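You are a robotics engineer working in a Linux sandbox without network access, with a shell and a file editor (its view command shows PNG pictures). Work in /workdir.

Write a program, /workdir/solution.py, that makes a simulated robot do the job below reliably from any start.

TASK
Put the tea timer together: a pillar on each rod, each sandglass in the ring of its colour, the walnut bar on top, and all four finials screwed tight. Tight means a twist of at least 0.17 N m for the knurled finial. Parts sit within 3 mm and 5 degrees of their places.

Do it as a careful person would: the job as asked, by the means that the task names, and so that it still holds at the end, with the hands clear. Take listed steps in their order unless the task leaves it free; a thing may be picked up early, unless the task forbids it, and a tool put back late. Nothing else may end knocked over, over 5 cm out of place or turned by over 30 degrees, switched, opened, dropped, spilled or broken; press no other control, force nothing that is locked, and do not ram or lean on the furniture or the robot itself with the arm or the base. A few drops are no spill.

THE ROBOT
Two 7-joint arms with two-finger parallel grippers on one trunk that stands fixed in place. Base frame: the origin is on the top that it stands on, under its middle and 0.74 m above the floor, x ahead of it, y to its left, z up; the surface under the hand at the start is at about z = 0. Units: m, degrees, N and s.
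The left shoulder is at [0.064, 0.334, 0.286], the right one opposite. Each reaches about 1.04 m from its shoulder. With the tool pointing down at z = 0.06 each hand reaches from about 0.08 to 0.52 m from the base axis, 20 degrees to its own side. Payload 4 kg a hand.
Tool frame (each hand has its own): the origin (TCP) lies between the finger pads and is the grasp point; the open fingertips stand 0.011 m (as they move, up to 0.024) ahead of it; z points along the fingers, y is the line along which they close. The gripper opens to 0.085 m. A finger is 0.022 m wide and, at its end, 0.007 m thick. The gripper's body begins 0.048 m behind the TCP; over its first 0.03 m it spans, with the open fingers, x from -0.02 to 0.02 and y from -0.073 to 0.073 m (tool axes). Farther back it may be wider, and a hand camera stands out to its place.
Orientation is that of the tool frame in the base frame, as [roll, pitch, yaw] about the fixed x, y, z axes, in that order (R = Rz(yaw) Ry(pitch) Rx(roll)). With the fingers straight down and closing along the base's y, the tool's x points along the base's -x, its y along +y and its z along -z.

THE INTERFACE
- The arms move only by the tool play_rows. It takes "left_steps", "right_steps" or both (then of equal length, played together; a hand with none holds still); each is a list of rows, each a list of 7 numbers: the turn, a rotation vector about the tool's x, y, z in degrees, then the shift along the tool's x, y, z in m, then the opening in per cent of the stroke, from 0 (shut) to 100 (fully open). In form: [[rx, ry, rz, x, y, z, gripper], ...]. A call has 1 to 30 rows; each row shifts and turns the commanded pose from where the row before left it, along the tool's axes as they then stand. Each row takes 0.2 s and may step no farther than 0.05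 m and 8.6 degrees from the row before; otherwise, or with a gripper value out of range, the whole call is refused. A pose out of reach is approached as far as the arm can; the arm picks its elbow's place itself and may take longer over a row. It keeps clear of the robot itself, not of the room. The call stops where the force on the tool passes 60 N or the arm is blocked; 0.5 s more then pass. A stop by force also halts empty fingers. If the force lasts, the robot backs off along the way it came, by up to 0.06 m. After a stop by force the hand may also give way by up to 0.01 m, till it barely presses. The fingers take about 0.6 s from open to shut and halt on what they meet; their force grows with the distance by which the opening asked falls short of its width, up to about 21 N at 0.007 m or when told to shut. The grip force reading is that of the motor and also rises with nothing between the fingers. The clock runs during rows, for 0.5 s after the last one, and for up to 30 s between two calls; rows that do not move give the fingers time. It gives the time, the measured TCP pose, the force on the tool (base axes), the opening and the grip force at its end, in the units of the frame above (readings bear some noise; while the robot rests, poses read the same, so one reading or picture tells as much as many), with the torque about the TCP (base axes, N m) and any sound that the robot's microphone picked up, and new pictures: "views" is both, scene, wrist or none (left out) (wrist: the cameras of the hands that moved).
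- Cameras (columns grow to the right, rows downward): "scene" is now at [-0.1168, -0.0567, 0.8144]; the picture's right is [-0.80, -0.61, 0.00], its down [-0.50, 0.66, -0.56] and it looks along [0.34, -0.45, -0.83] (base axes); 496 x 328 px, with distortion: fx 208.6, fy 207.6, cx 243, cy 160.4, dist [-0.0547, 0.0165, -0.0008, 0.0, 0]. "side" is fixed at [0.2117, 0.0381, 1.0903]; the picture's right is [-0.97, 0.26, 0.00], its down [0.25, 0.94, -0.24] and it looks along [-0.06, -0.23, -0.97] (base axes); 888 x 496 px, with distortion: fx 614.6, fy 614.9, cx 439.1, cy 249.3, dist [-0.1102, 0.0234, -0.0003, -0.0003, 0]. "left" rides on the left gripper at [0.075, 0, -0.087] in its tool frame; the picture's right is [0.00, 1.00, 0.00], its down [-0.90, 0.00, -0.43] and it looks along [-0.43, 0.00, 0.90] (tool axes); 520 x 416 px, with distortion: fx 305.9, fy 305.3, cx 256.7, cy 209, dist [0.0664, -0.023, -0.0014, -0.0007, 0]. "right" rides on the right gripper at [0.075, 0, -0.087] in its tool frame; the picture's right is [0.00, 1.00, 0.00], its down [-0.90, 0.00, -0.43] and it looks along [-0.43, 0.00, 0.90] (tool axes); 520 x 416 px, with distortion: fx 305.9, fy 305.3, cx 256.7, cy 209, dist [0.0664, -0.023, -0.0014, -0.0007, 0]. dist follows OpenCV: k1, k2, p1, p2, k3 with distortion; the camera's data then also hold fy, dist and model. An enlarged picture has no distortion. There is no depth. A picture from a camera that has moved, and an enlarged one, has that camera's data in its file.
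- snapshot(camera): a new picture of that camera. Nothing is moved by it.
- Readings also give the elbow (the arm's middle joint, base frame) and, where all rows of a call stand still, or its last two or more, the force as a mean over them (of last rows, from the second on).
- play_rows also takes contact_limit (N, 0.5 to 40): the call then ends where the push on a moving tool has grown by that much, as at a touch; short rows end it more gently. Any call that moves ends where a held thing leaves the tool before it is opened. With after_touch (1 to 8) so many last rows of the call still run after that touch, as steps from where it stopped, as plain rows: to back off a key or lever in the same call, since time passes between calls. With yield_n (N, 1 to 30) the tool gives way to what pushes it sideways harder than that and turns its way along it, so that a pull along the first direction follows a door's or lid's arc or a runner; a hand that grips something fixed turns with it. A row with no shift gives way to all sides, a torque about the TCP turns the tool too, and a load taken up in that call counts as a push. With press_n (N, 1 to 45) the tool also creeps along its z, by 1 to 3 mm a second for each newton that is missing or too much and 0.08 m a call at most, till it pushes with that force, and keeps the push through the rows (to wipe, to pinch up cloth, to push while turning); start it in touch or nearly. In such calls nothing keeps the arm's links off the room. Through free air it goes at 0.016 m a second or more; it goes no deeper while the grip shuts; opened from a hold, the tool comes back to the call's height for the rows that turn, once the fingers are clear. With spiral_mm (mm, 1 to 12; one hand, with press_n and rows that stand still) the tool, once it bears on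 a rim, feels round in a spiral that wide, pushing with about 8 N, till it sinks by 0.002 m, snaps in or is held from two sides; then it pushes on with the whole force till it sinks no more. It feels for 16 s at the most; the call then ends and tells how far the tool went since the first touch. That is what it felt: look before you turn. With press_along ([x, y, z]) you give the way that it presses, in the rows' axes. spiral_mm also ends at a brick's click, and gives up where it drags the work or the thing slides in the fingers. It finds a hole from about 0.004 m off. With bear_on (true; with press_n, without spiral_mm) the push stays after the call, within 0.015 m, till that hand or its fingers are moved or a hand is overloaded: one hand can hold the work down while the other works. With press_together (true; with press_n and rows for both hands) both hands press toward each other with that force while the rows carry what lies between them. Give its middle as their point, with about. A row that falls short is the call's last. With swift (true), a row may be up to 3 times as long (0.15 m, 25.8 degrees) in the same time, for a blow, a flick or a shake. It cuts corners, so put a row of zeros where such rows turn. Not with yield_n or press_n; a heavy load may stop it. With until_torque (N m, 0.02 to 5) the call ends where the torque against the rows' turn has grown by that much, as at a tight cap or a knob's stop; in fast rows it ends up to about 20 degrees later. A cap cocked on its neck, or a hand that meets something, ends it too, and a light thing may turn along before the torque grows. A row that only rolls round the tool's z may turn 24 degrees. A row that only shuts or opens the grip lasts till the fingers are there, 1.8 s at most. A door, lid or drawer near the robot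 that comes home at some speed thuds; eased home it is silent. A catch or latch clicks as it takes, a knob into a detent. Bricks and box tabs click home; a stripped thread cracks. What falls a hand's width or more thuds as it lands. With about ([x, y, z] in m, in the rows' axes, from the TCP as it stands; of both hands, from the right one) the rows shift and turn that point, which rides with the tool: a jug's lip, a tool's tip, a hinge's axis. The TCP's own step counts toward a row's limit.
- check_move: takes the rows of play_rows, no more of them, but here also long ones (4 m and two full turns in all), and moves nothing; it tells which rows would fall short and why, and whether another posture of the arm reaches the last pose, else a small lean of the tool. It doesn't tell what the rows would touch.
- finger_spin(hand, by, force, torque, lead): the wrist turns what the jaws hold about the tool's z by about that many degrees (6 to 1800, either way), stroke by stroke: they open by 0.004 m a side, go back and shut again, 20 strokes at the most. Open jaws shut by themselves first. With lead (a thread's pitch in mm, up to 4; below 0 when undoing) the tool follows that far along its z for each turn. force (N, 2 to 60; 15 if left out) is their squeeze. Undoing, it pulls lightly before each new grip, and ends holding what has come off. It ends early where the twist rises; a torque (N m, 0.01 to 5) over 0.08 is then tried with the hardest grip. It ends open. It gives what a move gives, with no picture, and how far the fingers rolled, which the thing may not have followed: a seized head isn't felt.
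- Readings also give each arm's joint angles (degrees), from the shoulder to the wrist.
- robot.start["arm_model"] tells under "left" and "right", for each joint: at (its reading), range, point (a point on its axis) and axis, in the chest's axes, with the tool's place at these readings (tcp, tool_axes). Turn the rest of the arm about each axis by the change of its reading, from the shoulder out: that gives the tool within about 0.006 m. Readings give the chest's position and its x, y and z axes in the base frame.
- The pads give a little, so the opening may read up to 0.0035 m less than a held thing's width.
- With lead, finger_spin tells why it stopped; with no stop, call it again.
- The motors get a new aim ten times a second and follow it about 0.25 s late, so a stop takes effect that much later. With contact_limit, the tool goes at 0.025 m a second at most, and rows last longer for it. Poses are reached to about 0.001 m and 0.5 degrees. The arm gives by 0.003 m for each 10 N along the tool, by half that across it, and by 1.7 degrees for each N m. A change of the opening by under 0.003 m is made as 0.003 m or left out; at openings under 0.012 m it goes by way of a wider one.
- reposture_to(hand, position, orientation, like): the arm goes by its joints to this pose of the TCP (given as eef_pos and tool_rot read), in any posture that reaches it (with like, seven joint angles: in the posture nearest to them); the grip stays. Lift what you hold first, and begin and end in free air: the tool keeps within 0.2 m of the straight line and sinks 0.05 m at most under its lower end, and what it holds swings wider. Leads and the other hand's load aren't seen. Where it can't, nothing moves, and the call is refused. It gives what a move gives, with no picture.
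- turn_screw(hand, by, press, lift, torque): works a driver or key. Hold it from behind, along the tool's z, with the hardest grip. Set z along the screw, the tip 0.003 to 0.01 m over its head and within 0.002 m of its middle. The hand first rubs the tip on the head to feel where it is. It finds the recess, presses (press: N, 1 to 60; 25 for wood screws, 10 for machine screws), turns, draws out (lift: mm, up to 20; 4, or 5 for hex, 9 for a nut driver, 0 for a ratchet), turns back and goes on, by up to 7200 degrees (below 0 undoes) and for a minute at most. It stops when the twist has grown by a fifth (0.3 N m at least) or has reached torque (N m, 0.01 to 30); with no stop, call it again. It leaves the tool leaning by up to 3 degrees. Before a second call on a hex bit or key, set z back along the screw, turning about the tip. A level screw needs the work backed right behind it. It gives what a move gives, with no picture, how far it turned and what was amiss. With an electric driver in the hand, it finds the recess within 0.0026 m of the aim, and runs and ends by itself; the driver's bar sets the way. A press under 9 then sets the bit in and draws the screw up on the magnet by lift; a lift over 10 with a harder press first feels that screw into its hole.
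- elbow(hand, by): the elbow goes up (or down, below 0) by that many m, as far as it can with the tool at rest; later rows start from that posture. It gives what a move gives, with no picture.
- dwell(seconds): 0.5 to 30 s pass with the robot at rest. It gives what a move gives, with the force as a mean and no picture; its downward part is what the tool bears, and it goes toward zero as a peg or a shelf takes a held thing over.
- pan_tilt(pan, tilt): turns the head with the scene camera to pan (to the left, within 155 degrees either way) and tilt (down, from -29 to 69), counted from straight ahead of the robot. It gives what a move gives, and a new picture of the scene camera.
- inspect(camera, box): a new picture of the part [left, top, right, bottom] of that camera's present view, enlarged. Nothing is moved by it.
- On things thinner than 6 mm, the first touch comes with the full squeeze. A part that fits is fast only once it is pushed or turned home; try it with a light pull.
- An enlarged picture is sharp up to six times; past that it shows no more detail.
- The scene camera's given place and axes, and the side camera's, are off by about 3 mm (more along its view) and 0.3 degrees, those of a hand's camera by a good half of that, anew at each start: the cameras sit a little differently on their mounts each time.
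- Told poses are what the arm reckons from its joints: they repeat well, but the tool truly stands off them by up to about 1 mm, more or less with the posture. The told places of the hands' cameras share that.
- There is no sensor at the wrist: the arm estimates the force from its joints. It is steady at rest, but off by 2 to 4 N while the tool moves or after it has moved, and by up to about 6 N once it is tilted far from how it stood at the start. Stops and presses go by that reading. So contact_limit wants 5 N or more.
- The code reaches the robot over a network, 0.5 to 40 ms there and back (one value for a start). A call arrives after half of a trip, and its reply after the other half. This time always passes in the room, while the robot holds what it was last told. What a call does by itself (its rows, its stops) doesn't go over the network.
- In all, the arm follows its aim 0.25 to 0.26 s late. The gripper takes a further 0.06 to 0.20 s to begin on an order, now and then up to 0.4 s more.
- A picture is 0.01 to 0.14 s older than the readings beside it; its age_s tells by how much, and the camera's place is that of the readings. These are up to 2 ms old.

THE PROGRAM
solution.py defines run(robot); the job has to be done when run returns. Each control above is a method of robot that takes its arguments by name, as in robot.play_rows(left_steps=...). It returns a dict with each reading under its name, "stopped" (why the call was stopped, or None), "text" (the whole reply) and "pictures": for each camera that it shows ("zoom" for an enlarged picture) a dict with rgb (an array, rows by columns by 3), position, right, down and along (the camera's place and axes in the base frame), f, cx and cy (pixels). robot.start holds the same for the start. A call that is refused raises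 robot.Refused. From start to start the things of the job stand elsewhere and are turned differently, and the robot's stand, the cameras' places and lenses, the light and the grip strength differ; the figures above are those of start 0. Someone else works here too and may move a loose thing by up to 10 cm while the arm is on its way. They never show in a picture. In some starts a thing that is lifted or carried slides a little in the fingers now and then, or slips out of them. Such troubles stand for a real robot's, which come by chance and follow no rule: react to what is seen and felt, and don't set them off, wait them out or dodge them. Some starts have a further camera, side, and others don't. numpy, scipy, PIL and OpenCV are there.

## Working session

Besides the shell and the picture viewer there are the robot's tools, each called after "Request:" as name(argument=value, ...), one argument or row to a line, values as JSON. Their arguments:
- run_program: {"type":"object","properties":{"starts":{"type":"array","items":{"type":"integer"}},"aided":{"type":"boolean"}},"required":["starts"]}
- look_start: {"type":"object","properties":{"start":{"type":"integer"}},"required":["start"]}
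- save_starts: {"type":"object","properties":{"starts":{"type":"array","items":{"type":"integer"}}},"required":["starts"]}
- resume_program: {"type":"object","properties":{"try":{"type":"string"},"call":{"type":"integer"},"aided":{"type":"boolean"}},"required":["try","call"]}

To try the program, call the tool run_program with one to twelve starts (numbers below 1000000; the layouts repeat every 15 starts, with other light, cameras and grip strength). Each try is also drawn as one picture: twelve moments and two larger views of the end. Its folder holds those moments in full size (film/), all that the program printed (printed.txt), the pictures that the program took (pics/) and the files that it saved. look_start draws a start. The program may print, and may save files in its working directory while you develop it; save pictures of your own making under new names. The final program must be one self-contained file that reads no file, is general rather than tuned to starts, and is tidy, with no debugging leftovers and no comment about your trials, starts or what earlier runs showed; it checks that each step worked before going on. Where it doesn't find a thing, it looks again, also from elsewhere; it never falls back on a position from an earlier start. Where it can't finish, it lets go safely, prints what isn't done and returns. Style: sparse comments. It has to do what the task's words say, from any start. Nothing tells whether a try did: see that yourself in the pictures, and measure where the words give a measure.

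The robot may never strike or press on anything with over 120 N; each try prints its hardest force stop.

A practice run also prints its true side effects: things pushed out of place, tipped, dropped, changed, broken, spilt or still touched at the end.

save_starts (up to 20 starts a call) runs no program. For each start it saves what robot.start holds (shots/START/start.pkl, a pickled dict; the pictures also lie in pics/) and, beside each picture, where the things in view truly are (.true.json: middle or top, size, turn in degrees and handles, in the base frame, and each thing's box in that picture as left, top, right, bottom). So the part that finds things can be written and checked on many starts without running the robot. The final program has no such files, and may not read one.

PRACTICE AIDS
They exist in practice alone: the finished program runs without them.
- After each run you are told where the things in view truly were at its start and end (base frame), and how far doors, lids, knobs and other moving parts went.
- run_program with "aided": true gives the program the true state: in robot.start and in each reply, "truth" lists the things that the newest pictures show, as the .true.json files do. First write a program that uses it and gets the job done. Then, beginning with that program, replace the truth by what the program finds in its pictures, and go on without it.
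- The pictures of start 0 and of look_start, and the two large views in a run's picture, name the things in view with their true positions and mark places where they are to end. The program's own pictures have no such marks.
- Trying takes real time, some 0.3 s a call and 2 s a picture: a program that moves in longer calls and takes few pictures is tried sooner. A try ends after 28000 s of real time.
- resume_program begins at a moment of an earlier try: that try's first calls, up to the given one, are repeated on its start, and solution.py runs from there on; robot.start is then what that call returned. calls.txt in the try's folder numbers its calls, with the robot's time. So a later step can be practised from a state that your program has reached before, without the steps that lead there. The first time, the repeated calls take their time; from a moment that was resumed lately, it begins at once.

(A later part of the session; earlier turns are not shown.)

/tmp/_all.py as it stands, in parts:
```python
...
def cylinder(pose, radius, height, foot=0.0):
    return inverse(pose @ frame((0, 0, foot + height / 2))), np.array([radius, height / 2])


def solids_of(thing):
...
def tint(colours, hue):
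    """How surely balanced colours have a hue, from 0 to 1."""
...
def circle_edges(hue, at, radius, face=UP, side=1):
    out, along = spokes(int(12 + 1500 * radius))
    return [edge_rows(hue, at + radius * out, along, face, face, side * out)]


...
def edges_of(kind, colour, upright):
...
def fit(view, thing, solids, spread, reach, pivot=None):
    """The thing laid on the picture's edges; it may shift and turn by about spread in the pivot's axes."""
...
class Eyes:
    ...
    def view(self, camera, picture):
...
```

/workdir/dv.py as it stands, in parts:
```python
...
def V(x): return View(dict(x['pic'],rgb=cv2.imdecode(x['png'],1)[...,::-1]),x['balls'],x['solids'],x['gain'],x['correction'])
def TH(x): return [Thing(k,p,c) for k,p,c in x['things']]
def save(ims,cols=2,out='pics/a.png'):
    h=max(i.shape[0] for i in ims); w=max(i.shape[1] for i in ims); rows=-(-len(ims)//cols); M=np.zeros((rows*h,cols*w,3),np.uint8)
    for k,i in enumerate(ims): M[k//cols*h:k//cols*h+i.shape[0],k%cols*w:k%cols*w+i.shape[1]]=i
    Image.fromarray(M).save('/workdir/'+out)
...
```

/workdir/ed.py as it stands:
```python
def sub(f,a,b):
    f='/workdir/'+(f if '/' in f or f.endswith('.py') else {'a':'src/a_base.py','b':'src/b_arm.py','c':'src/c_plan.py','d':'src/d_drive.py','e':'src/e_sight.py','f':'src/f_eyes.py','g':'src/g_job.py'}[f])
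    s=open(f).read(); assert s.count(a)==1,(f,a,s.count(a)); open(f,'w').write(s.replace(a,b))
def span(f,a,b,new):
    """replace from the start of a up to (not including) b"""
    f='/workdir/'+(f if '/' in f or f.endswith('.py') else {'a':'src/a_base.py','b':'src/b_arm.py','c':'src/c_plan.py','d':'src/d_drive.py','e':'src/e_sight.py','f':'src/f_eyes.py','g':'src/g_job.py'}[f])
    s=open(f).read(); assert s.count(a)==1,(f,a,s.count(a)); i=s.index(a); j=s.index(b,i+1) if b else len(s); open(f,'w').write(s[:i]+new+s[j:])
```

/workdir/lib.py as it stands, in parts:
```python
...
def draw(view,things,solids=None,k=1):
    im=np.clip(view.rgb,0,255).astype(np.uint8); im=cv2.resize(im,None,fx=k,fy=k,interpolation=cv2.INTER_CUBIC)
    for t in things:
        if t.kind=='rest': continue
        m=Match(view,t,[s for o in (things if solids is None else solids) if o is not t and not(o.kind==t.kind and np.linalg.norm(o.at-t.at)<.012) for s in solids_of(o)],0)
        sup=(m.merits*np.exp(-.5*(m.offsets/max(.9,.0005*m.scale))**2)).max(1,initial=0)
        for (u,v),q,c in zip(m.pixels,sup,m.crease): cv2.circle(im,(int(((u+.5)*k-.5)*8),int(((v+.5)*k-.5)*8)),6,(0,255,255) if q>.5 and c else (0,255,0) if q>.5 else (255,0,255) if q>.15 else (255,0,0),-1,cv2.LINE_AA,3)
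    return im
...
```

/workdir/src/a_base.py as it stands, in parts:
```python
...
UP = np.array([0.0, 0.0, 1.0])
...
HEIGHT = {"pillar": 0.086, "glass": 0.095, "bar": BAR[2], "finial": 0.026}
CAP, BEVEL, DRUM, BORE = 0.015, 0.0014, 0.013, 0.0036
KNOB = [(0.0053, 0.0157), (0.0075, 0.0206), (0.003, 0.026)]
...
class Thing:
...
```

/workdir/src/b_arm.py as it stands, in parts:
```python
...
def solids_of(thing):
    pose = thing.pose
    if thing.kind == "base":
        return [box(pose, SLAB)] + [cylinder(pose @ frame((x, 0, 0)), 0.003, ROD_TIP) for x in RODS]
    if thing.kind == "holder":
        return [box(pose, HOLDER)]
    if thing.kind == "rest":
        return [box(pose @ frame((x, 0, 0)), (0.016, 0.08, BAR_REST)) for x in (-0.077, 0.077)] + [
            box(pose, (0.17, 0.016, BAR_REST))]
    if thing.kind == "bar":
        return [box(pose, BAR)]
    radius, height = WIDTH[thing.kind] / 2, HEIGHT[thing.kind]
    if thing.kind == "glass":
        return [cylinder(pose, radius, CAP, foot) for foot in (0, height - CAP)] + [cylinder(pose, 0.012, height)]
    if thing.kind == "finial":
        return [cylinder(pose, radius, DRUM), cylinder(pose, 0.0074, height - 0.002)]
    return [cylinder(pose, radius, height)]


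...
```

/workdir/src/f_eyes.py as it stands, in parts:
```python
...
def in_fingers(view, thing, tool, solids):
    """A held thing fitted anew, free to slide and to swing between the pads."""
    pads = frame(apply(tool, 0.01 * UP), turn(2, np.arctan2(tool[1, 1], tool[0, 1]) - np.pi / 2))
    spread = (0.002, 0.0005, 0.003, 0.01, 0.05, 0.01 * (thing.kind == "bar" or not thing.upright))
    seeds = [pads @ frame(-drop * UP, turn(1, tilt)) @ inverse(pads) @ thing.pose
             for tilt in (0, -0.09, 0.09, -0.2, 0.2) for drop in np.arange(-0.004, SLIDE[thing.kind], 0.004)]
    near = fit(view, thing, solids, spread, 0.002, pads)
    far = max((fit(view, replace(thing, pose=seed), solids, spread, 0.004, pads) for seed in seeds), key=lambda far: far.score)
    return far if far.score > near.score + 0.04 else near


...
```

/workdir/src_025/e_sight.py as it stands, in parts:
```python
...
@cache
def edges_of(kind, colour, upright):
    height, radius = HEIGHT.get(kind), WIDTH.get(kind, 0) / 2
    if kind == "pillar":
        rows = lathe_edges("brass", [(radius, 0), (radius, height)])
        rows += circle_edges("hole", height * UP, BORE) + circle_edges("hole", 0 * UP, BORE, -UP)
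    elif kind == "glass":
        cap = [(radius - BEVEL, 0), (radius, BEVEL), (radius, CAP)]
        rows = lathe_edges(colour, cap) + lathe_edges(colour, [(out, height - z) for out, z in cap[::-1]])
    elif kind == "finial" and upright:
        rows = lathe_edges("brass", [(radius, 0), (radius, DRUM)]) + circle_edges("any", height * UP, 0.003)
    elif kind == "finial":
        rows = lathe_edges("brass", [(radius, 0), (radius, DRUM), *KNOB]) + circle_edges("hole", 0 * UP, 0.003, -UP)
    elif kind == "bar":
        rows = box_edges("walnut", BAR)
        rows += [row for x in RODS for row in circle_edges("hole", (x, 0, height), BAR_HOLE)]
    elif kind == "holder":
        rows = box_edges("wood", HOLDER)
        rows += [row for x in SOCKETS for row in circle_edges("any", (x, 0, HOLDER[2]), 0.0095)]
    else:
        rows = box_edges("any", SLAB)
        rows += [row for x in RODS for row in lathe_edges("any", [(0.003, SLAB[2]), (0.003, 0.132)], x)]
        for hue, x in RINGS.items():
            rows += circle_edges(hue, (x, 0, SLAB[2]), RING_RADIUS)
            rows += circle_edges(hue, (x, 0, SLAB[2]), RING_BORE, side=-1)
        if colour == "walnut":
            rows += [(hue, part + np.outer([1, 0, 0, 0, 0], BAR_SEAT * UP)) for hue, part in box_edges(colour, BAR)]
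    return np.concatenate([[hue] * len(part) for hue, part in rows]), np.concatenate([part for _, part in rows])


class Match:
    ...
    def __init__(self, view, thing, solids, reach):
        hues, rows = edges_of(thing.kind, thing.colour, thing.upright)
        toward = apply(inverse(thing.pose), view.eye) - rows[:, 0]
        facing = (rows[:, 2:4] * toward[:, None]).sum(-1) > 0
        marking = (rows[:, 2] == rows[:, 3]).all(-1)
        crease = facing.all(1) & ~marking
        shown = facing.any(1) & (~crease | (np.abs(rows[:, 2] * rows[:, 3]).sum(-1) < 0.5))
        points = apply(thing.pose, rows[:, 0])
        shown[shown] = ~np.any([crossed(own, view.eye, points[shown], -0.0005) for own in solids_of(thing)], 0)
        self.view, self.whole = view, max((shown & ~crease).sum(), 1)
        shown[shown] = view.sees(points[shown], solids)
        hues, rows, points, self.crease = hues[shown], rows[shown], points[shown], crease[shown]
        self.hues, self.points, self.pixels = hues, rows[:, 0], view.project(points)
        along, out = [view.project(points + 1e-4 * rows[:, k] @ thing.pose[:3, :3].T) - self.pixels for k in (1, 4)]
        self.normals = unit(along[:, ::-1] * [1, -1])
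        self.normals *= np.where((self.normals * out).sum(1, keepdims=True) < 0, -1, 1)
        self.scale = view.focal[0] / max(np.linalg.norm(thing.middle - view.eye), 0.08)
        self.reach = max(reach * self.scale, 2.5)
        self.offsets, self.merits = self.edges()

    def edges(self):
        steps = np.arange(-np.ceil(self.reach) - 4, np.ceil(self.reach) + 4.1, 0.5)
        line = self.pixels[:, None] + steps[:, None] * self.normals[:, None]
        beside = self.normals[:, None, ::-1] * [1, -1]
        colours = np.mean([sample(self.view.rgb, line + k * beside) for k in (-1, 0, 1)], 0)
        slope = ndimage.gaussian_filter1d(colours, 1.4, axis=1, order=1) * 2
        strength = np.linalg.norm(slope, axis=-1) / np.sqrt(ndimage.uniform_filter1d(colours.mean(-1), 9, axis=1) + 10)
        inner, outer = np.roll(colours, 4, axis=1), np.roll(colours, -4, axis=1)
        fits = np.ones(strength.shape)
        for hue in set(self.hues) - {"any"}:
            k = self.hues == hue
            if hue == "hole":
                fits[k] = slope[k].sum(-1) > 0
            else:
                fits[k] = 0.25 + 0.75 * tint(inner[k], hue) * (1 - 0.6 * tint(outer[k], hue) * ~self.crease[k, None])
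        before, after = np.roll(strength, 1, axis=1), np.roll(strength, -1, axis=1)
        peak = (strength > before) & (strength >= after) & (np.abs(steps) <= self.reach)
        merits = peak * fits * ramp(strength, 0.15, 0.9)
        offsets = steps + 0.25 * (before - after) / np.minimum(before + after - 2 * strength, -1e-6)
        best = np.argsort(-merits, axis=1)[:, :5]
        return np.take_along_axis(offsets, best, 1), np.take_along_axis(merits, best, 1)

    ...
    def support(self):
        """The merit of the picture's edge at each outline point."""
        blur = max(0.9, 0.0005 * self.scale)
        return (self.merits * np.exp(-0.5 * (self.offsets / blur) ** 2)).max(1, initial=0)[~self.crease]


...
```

```bash
cd /workdir && python3 - <<'E'
from ed import *
sub('e','def edges_of(kind, colour, upright):\n','def edges_of(kind, colour, upright, enlarged=False):\n')
sub('e','''[(out, height - z) for out, z in cap[::-1]])
    elif kind == "finial" and upright:''','''[(out, height - z) for out, z in cap[::-1]])
        for z, face in ((CAP, UP), (height - CAP, -UP)) * enlarged:
            rows += circle_edges(colour, z * UP, BULB, face, -1)
    elif kind == "finial" and upright and not enlarged:''')
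sub('e','''        self.scale = view.focal[0] / max(np.linalg.norm(thing.middle - view.eye), 0.08)
''','')
sub('e','''        hues, rows = edges_of(thing.kind, thing.colour, thing.upright)
''','''        self.scale = view.focal[0] / max(np.linalg.norm(thing.middle - view.eye), 0.08)
        hues, rows = edges_of(thing.kind, thing.colour, thing.upright, bool(self.scale > 3200))
''')
sub('a','CAP, BEVEL, DRUM, BORE = 0.015, 0.0014, 0.013, 0.0036','CAP, BEVEL, BULB, DRUM, BORE = 0.015, 0.0014, 0.0122, 0.013, 0.0036')
sub('b','cylinder(pose, 0.012, height)','cylinder(pose, BULB, height)')
sub('f','near.score + 0.04 else','near.score + 0.03 / (near.seen ** 2 + 0.01) else')
E
export OMP_NUM_THREADS=1 OPENBLAS_NUM_THREADS=1; (python3 t41.py finial 1 > /tmp/a) & (python3 t41.py glass 1 >/tmp/b); wait; cat /tmp/a /tmp/b | cut -c1-170
cat > t39.py <<'E'
from t40 import *
ims=[]
for x in Z:
    if (x['run'],x['i']) in(('start63',96),('start64',65),('start69',101),('start71',82)):
        v=V(x); k,c,g=x['held'][x['camera']]; t=Thing(k,x['tools'][x['camera']]@g,c)
        sol=[s for u in TH(x) if np.linalg.norm(u.middle-t.middle)>.012 or u.kind!=k for s in solids_of(u)]
        ims.append(draw(v,[fit(v,t,sol,(.001,.001,.001,.01,.01,0),.001)],sol,k=2)[:,250:790]); print(v.focal[0]/np.linalg.norm(t.middle-v.eye))
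save(ims,4)
E
python3 t39.py
```

```text
miss start62 115 zinsert 4 4 [-1.28  0.34 -2.05 -1.48 -0.14  0.55  0.75] 0.51
miss start62 129 zseat 9 -1 [-0.02 -0.03  0.13  1.21  0.28  0.54  0.77] 0.56
ref off start62 146 ztake [ 0.71 -0.09 -0.08 -2.15  0.07  0.73  0.76]
ref off start62 149 zput [ 0.51 -0.33 -0.24 -2.06  0.02  0.64  0.78]
miss start62 151 zinsert 6 -1 [ 0.03 -0.14 -0.19 -1.21  0.41  0.74  0.76] 0.71
miss start62 153 zseat 0 2 [ 0.15 -0.04 -0.04 -1.2  -0.03  0.65  0.76] 0.7
ref off start63 150 ztake [-0.08 -0.14 -0.59 -2.34  0.17  0.71  0.76]
miss start63 153 zput 2 -5 [-0.05 -0.03 -0.32 -1.55 -0.11  0.66  0.86] 0.68
ref off start63 157 zseat [-0.03 -0.57 -0.8  -4.4   0.27  0.63  0.84]
miss start63 157 zseat 1 -1 [ 0.06  0.12  0.81  3.63 -0.13  0.61  0.86] 0.63
miss start68 114 zseat 0 3 [-0.26  0.01 -0.08  2.19 -0.14  0.47  0.83] 0.48
miss start68 131 ztake 8 3 [-0.01 -0.02 -0.16 -0.88  0.07  0.59  0.87] 0.59
miss start68 143 ztake 9 -4 [ 0.04  0.02 -0.17 -1.29 -0.08  0.44  0.84] 0.43
ref off start68 146 zput [-1.99 -0.02 -3.04  3.46  0.13  0.46  0.85]
miss start68 150 zinsert 8 -5 [-0.23  0.03 -0.03  1.64 -0.13  0.48  0.83] 0.46
ref off start69 120 zput [ 0.54 -0.14 -0.39 -2.52 -0.24  0.64  0.85]
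ref off start69 122 zinsert [ 0.69  0.06 -0.18 -2.04 -0.42  0.63  0.85]
miss start69 124 zseat 8 2 [ 0.75 -0.29  1.    1.97 -0.12  0.48  0.85] 0.58
ref off start69 129 ztake [ 0.57 -0.09  1.11  2.06 -0.13  0.67  0.77]
miss start69 129 ztake 2 2 [-0.04 -0.01 -0.56 -2.92 -0.02  0.71  0.76] 0.67
ref off start69 145 ztake [-1.06 -0.07 -0.99 -2.43  0.18  0.6   0.76]
miss start69 160 zput 7 -2 [-1.36  0.   -0.97 -2.05 -0.14  0.64  0.74] 0.63
miss start71 111 zput 1 5 [-0.23  0.05  0.08  2.77 -0.32  0.5   0.82] 0.55
miss start71 157 ztake 11 -6 [ 0.03 -0.03 -0.24 -1.42  0.08  0.74  0.76] 0.73
finial 103 bad 15 s/fit 0.48
zinsert [ 0.58 -0.11  0.33 -0.84  0.08  0.63  0.78] sd [0.49 0.13 0.45 0.61 0.19 0.08 0.04] min [0.46 0.74]
zput [ 0.53 -0.14  0.13 -0.93  0.11  0.63  0.77] sd [0.65 0.12 0.72 1.08 0.15 0.07 0.04] min [0.46 0.75]
zseat [ 0.26 -0.15  0.1  -0.46  0.09  0.59  0.77] sd [0.5  0.23 0.57 0.91 0.11 0.08 0.04] min [0.41 0.73]
ztake [ 0.24 -0.12 -0.03 -0.69  0.06  0.64  0.77] sd [0.4  0.1  0.45 0.92 0.18 0.07 0.04] min [0.43 0.75]
miss start62 94 zseat 10 2 [-1.75  0.   -0.18  0.55 -0.05  0.65  0.33] 0.62
miss start63 86 zinsert 5 -1 [ 2.48 -0.41  3.94 -2.42  0.54  0.53  0.31] 0.79
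ref off start63 88 zseat [-2.49 -0.35  0.14  1.47  0.16  0.64  0.35]
miss start63 88 zseat 20 7 [ 3.06  0.13  0.36 -1.8  -0.07  0.69  0.36] 0.64
ref off start63 96 zput [ 3.52 -0.05 -0.17 -2.69  0.02  0.48  0.84]
miss start63 96 zput 8 4 [ 1.1  -0.03  3.95 -3.75 -0.01  0.51  0.71] 0.48
miss start63 98 zinsert 3 -1 [ 0.2   0.06  0.83  0.04 -0.06  0.42  0.55] 0.48
miss start64 67 zinsert 17 3 [ 0.65  0.33 16.51  0.29 -0.21  0.33  0.39] 0.44
miss start64 69 zseat 3 2 [-1.93  0.22  0.46  1.46 -0.08  0.41  0.39] 0.45
miss start64 81 zseat 0 -2 [ 2.39 -0.54  0.31 -1.46  0.37  0.53  0.44] 0.58
miss start64 93 zseat 9 3 [ 0.22  0.05 -0.16 -0.82 -0.15  0.55  0.27] 0.54
miss start68 91 zinsert 0 7 [-7.76  0.19 -0.65  3.63  0.2   0.33  0.41] 0.47
miss start68 93 zseat 22 -3 [ 4.09  0.75 22.73 -4.23 -0.51  0.13  0.24] 0.45
miss start69 89 zinsert 0 3 [-2.51 -0.14 -0.31  1.42  0.13  0.54  0.47] 0.64
miss start69 101 zinsert 19 -3 [-2.47 -0.05 -0.46  1.24  0.01  0.48  0.27] 0.47
miss start69 103 zseat 16 3 [-3.32  0.12 15.93  3.71 -0.17  0.26  0.12] 0.42
miss start71 70 zseat 18 -4 [ 1.18  0.29  0.26 -0.65 -0.14  0.56  0.41] 0.52
miss start71 82 zseat 2 2 [-2.33 -0.1  -0.15  1.47  0.06  0.47  0.4 ] 0.52
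miss start71 94 zseat 16 2 [-3.23  0.12 14.56  2.64 -0.08  0.25  0.31] 0.43
glass 72 bad 17 s/fit 0.71
zinsert [ 0.51 -0.1   0.2  -0.48  0.02  0.64  0.49] sd [0.56 0.2  0.4  0.4  0.13 0.1  0.08] min [0.44 0.27]
zput [ 0.48 -0.12  0.24 -0.59  0.03  0.7   0.85] sd [0.74 0.1  0.41 0.63 0.13 0.1  0.03] min [0.44 0.79]
zseat [ 0.28 -0.06  0.22 -0.36 -0.01  0.54  0.4 ] sd [0.97 0.32 0.4  0.58 0.19 0.09 0.08] min [0.42 0.16]
ztake [ 0.44 -0.14  0.24 -0.32 -0.03  0.71  0.86] sd [0.31 0.16 0.34 0.47 0.19 0.06 0.03] min [0.58 0.81]Traceback (most recent call last):
  File "/workdir/t39.py", line 7, in <module>
    ims.append(draw(v,[fit(v,t,sol,(.001,.001,.001,.01,.01,0),.001)],sol,k=2)[:,250:790]); print(v.focal[0]/np.linalg.norm(t.middle-v.eye))
               ~~~~^^^^^^^^^^^^^^^^^^^^^^^^^^^^^^^^^^^^^^^^^^^^^^^^^^^^^^^^^^
  File "/workdir/lib.py", line 31, in draw
    m=Match(view,t,[s for o in (things if solids is None else solids) if o is not t and not(o.kind==t.kind and np.linalg.norm(o.at-t.at)<.012) for s in solids_of(o)],0)
                                                                                            ^^^^^^
AttributeError: 'tuple' object has no attribute 'kind'
```

```bash
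cd /workdir && python3 - <<'E'
from ed import *
sub('e','def edges_of(kind, colour, upright, enlarged=False):\n','def edges_of(kind, colour, upright):\n')
sub('e','''        for z, face in ((CAP, UP), (height - CAP, -UP)) * enlarged:
            rows += circle_edges(colour, z * UP, BULB, face, -1)
    elif kind == "finial" and upright and not enlarged:''','''    elif kind == "finial" and upright:''')
sub('e',', bool(self.scale > 3200))',')')
sub('f','0.03 / (near.seen ** 2 + 0.01)','0.04 / max(far.seen, 0.3)')
E
sed -i 's/.001)\],sol,k=2)/.001)],TH(x),k=2)/' t39.py; python3 t39.py
```

```text
5627.211094749348
5554.289109133837
4302.252971779131
5009.442877704249
```

View /workdir/pics/a.png

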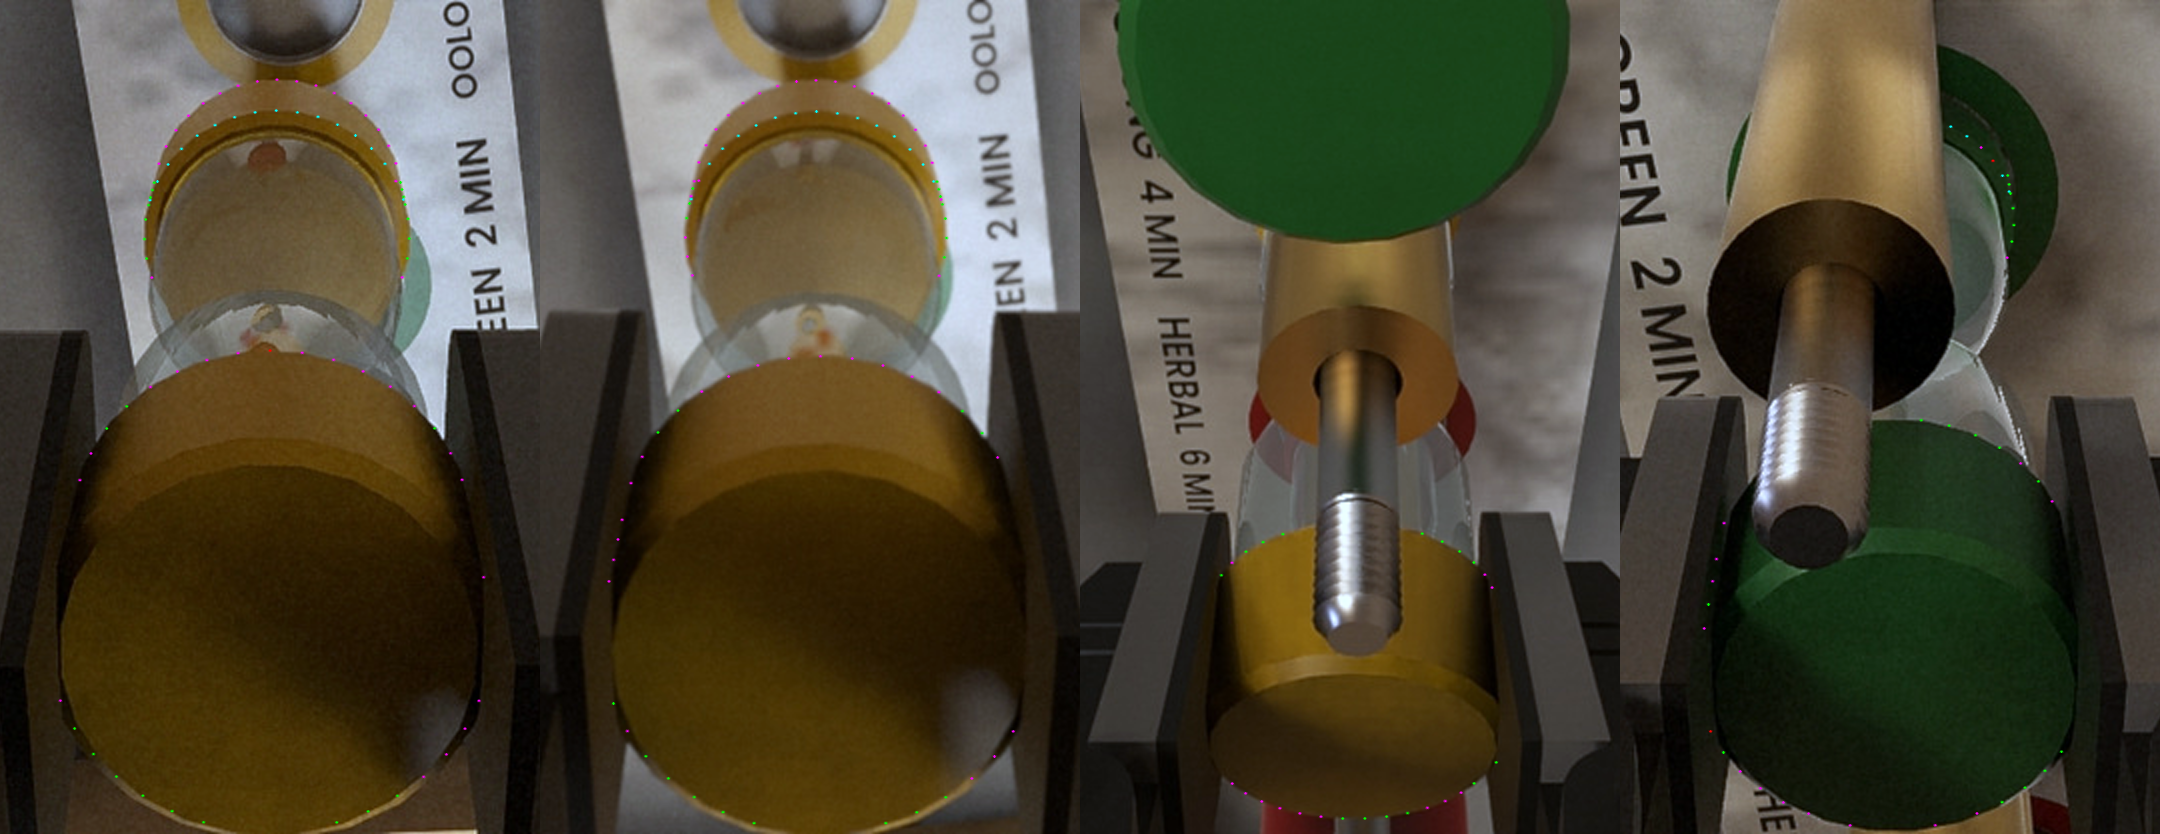

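```bash
cd /workdir && python3 - <<'E'
from ed import *
sub('e','''        shown = facing.any(1) & (~crease | (np.abs(rows[:, 2] * rows[:, 3]).sum(-1) < 0.5))
''','''        self.is_fine = self.scale > 3200
        shown = facing.any(1) & (~crease | self.is_fine | (np.abs(rows[:, 2] * rows[:, 3]).sum(-1) < 0.5))
''')
sub('e','''                fits[k] = 0.25 + 0.75 * tint(inner[k], hue) * (1 - 0.6 * tint(outer[k], hue) * ~self.crease[k, None])
''','''                contrast = tint(inner[k], hue) * (1 - 0.6 * tint(outer[k], hue) * ~self.crease[k, None])
                fits[k] = 1 - (1 - contrast) * (0.4 if self.is_fine else 0.75)
''')
sub('e','max(1, initial=0)[~self.crease]','max(1, initial=0)[~self.crease | self.is_fine]')
sub('e','max((shown & ~crease).sum(), 1)','max((shown & (~crease | self.is_fine)).sum(), 1)')
E
export OMP_NUM_THREADS=1 OPENBLAS_NUM_THREADS=1; (python3 t41.py finial 1 > /tmp/a;python3 t41.py pillar 3 >> /tmp/a) & (python3 t41.py glass 1 >/tmp/b); wait; cat /tmp/a /tmp/b | cut -c1-170
```

```text
miss start62 113 zinsert 8 2 [ 0.31 -0.03  0.83  0.87  0.05  0.58  0.91] 0.57
miss start62 127 zinsert 6 -3 [ 0.38  0.02  0.63  0.92 -0.05  0.59  0.89] 0.57
miss start62 129 zseat 9 -1 [ 2.53 -0.35  1.71 -0.92  0.76  0.52  0.87] 0.57
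miss start62 137 zput 0 6 [-1.32  0.18 -0.12  2.75 -0.32  0.6   0.9 ] 0.6
ref off start62 146 ztake [ 0.62 -0.11 -0.14 -2.08  0.12  0.56  0.87]
miss start63 131 zinsert 1 9 [-1.25  0.12  1.06  5.33 -0.05  0.55  0.89] 0.57
ref off start63 150 ztake [-0.11 -0.11 -0.62 -2.33  0.14  0.54  0.87]
miss start64 145 zput 6 3 [ 0.31 -0.03  0.64  0.86  0.06  0.55  0.86] 0.54
miss start64 151 zseat 0 7 [ 0.74  0.1   1.47  1.76 -0.19  0.5   0.88] 0.53
miss start68 122 zput 6 1 [-0.56  0.13 -1.28 -1.01 -0.14  0.54  0.89] 0.53
miss start68 126 zseat 10 -3 [ 1.06 -0.15  0.9  -0.61  0.28  0.54  0.89] 0.52
miss start69 124 zseat 8 2 [ 1.02  0.16  2.32  4.63 -0.24  0.61  0.9 ] 0.61
miss start71 115 zseat 5 3 [ 0.21  0.47  0.98  1.21 -0.9   0.5   0.92] 0.52
finial 103 bad 11 s/fit 0.72
zinsert [ 0.66 -0.07  0.36 -0.74 -0.03  0.58  0.89] sd [0.49 0.12 0.45 0.63 0.22 0.04 0.02] min [0.51 0.84]
zput [ 0.58 -0.06  0.24 -0.74 -0.09  0.56  0.89] sd [0.41 0.14 0.35 0.6  0.29 0.04 0.02] min [0.5  0.85]
zseat [ 0.29 -0.12  0.34 -0.35  0.09  0.57  0.89] sd [0.46 0.18 0.52 0.35 0.23 0.04 0.02] min [0.47 0.85]
ztake [ 0.37 -0.08  0.07 -0.57 -0.05  0.51  0.87] sd [0.31 0.12 0.35 0.63 0.27 0.05 0.02] min [0.46 0.86]
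miss start62 13 ztake 11 -1 [0.35 0.05 0.91 0.36 0.1  0.4  0.92] 0.4
miss start62 58 zseat 18 0 [-0.22 -0.07 17.62  4.63  0.07  0.44  0.82] 0.48
miss start63 18 zinsert 20 -1 [ 0.68  0.2  19.3   2.23 -0.07  0.37  0.81] 0.39
miss start63 38 ztake 20 -1 [ 1.39 -0.11 20.77  1.65  0.22  0.41  0.76] 0.43
miss start63 45 zseat 2 5 [-2.68  0.17  3.49  3.97 -0.13  0.48  0.9 ] 0.49
miss start63 61 zinsert 0 6 [-3.44  0.18  1.36  3.9  -0.24  0.49  0.93] 0.51
miss start64 33 zseat 27 -4 [ 1.6  -0.02 24.7  -3.01  0.1   0.41  0.74] 0.45
miss start64 53 zput 13 -1 [ 1.01 -0.09 11.79 -1.08  0.28  0.38  0.85] 0.41
ref off start68 21 zseat [ 1.15 -0.14  2.6   0.72  0.08  0.44  0.91]
miss start68 21 zseat 7 2 [-0.67 -0.13 -1.85 -0.74 -0.05  0.45  0.92] 0.44
miss start68 31 zinsert 6 -1 [ 2.79  0.07  7.22 -1.05 -0.13  0.34  0.89] 0.38
miss start68 50 ztake 9 7 [-2.3  -0.23  9.31  3.21  0.24  0.41  0.87] 0.45
miss start68 57 zseat 10 4 [-12.23  -0.87   3.91  11.01   0.7    0.49   0.79] 0.49
miss start69 18 zinsert 4 -1 [ 2.58 -0.14  0.67 -1.31  0.05  0.36  0.93] 0.35
ref off start69 28 zput [ 2.19 -0.17  0.23 -1.25  0.13  0.35  0.93]
miss start69 28 zput 1 9 [-1.88 -0.    2.07  2.84  0.05  0.31  0.93] 0.35
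miss start69 37 ztake 0 6 [-3.33 -0.2   1.32  3.78  0.23  0.48  0.93] 0.53
miss start69 44 zseat 17 -6 [ 1.66  0.15 14.33 -2.33 -0.15  0.53  0.82] 0.54
miss start69 63 zput 21 3 [-5.13 -0.25 19.55  4.51  0.38  0.35  0.91] 0.4
miss start71 13 ztake 3 2 [ 1.03 -0.01  2.81  0.88  0.05  0.41  0.92] 0.44
ref off start71 20 zseat [ 0.09  0.27  2.33  0.96 -0.23  0.41  0.89]
miss start71 20 zseat 5 3 [-0.47 -0.08  5.43  1.58  0.01  0.4   0.86] 0.41
miss start71 30 zinsert 1 -3 [ 2.44 -0.05  0.81 -1.13  0.01  0.41  0.92] 0.4
miss start71 40 zput 4 -5 [ 3.63 -0.05  0.98 -1.82 -0.01  0.42  0.93] 0.42
miss start71 46 zseat 0 -2 [ 1.94  0.05 -0.48 -1.54 -0.02  0.46  0.9 ] 0.48
miss start71 56 zinsert 2 -1 [ 1.75  0.03  3.19 -1.02 -0.1   0.46  0.92] 0.48
pillar 33 bad 23 s/fit 2.36
zinsert [ 0.3  -0.1   0.17  0.09  0.04  0.39  0.93] sd [0.38 0.14 0.76 0.37 0.07 0.05 0.01] min [0.35 0.92]
zput [ 0.33 -0.12  0.44 -0.08  0.05  0.42  0.94] sd [0.66 0.08 0.4  0.46 0.09 0.04 0.01] min [0.35 0.93]
zseat [ 0.09 -0.14  0.74  0.31  0.08  0.48  0.91] sd [0.65 0.27 1.05 0.35 0.15 0.03 0.01] min [0.41 0.89]
ztake [-0.1  -0.2  -0.12  0.    0.06  0.43  0.93] sd [0.33 0.11 0.46 0.18 0.14 0.04 0.01] min [0.4  0.92]
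miss start62 63 ztake 9 -1 [-4.84  0.61 -0.46  2.91 -0.33  0.51  0.96] 0.5
miss start62 75 ztake 7 -6 [-2.41  0.39 -0.38  1.35 -0.24  0.6   0.96] 0.61
miss start62 78 zput 15 0 [-4.9   0.44  1.95  4.66 -0.37  0.62  0.95] 0.61
miss start63 69 ztake 9 0 [-5.58  0.01 -0.48  3.37  0.11  0.59  0.95] 0.6
miss start63 72 zput 22 -4 [-4.81 -0.03  2.35  5.01  0.02  0.6   0.93] 0.57
miss start63 76 zseat 11 -1 [-2.8  -1.23  2.8   3.9   0.83  0.57  0.54] 0.58
miss start63 81 ztake 0 2 [-3.44  0.59 -0.58  1.76 -0.46  0.55  0.9 ] 0.57
miss start63 88 zseat 20 7 [-4.41 -0.78  2.34  5.24  0.45  0.66  0.45] 0.65
miss start63 93 ztake 7 7 [-3.75  0.02 -0.75  2.09  0.06  0.58  0.96] 0.56
ref off start64 62 ztake [-3.02 -0.37  1.35  2.1   0.11  0.59  0.97]
ref off start64 65 zput [-2.94  0.26  1.48  1.76 -0.24  0.54  0.93]
miss start64 69 zseat 3 2 [-1.8   1.56  0.07  1.12 -0.99  0.53  0.49] 0.54
miss start64 81 zseat 0 -2 [ 1.46 -0.73  0.32 -0.77  0.48  0.48  0.52] 0.5
miss start64 91 zinsert 3 -10 [ 1.59 -0.16  0.18 -0.65  0.06  0.64  0.54] 0.63
ref off start64 93 zseat [ 2.23  0.4   0.9  -0.11 -0.    0.67  0.39]
miss start68 65 zput 6 3 [-5.29  0.22 -0.27  3.3  -0.14  0.55  0.95] 0.54
miss start68 81 zseat 11 3 [-2.66 -0.11 -0.48  1.08  0.04  0.58  0.4 ] 0.58
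miss start69 72 ztake 0 5 [-2.2   0.06 -0.13  1.37 -0.05  0.64  0.95] 0.63
miss start69 79 zseat 14 5 [-2.14  0.14 -0.39  1.15 -0.1   0.68  0.45] 0.66
miss start69 89 zinsert 0 3 [-1.75  0.4  -0.3   0.85 -0.23  0.53  0.53] 0.57
miss start71 63 ztake 3 5 [-6.82 -0.04  1.64  4.44  0.04  0.53  0.9 ] 0.55
miss start71 66 zput 21 4 [-6.8   0.09  2.16  5.95 -0.1   0.57  0.92] 0.57
miss start71 70 zseat 18 -4 [ 6.08  0.97  1.98 -2.73 -0.53  0.53  0.53] 0.52
miss start71 78 zput 8 -3 [-5.71  0.24 -0.66  3.38 -0.16  0.57  0.94] 0.55
miss start71 82 zseat 2 2 [-0.79  1.9  -0.33  0.32 -1.26  0.56  0.45] 0.6
glass 72 bad 22 s/fit 1.26
zinsert [ 0.32 -0.13  0.59 -0.2   0.02  0.57  0.61] sd [0.65 0.2  0.39 0.41 0.14 0.05 0.1 ] min [0.44 0.35]
zput [ 0.53 -0.18  0.54 -0.34  0.04  0.53  0.94] sd [0.85 0.14 0.47 0.64 0.15 0.05 0.02] min [0.46 0.9 ]
zseat [ 0.13 -0.14  0.64 -0.08  0.05  0.57  0.47] sd [0.82 0.36 0.43 0.39 0.24 0.05 0.08] min [0.49 0.3 ]
ztake [ 0.51 -0.17  0.46 -0.22  0.03  0.55  0.95] sd [0.87 0.15 0.5  0.64 0.17 0.05 0.02] min [0.46 0.91]
```

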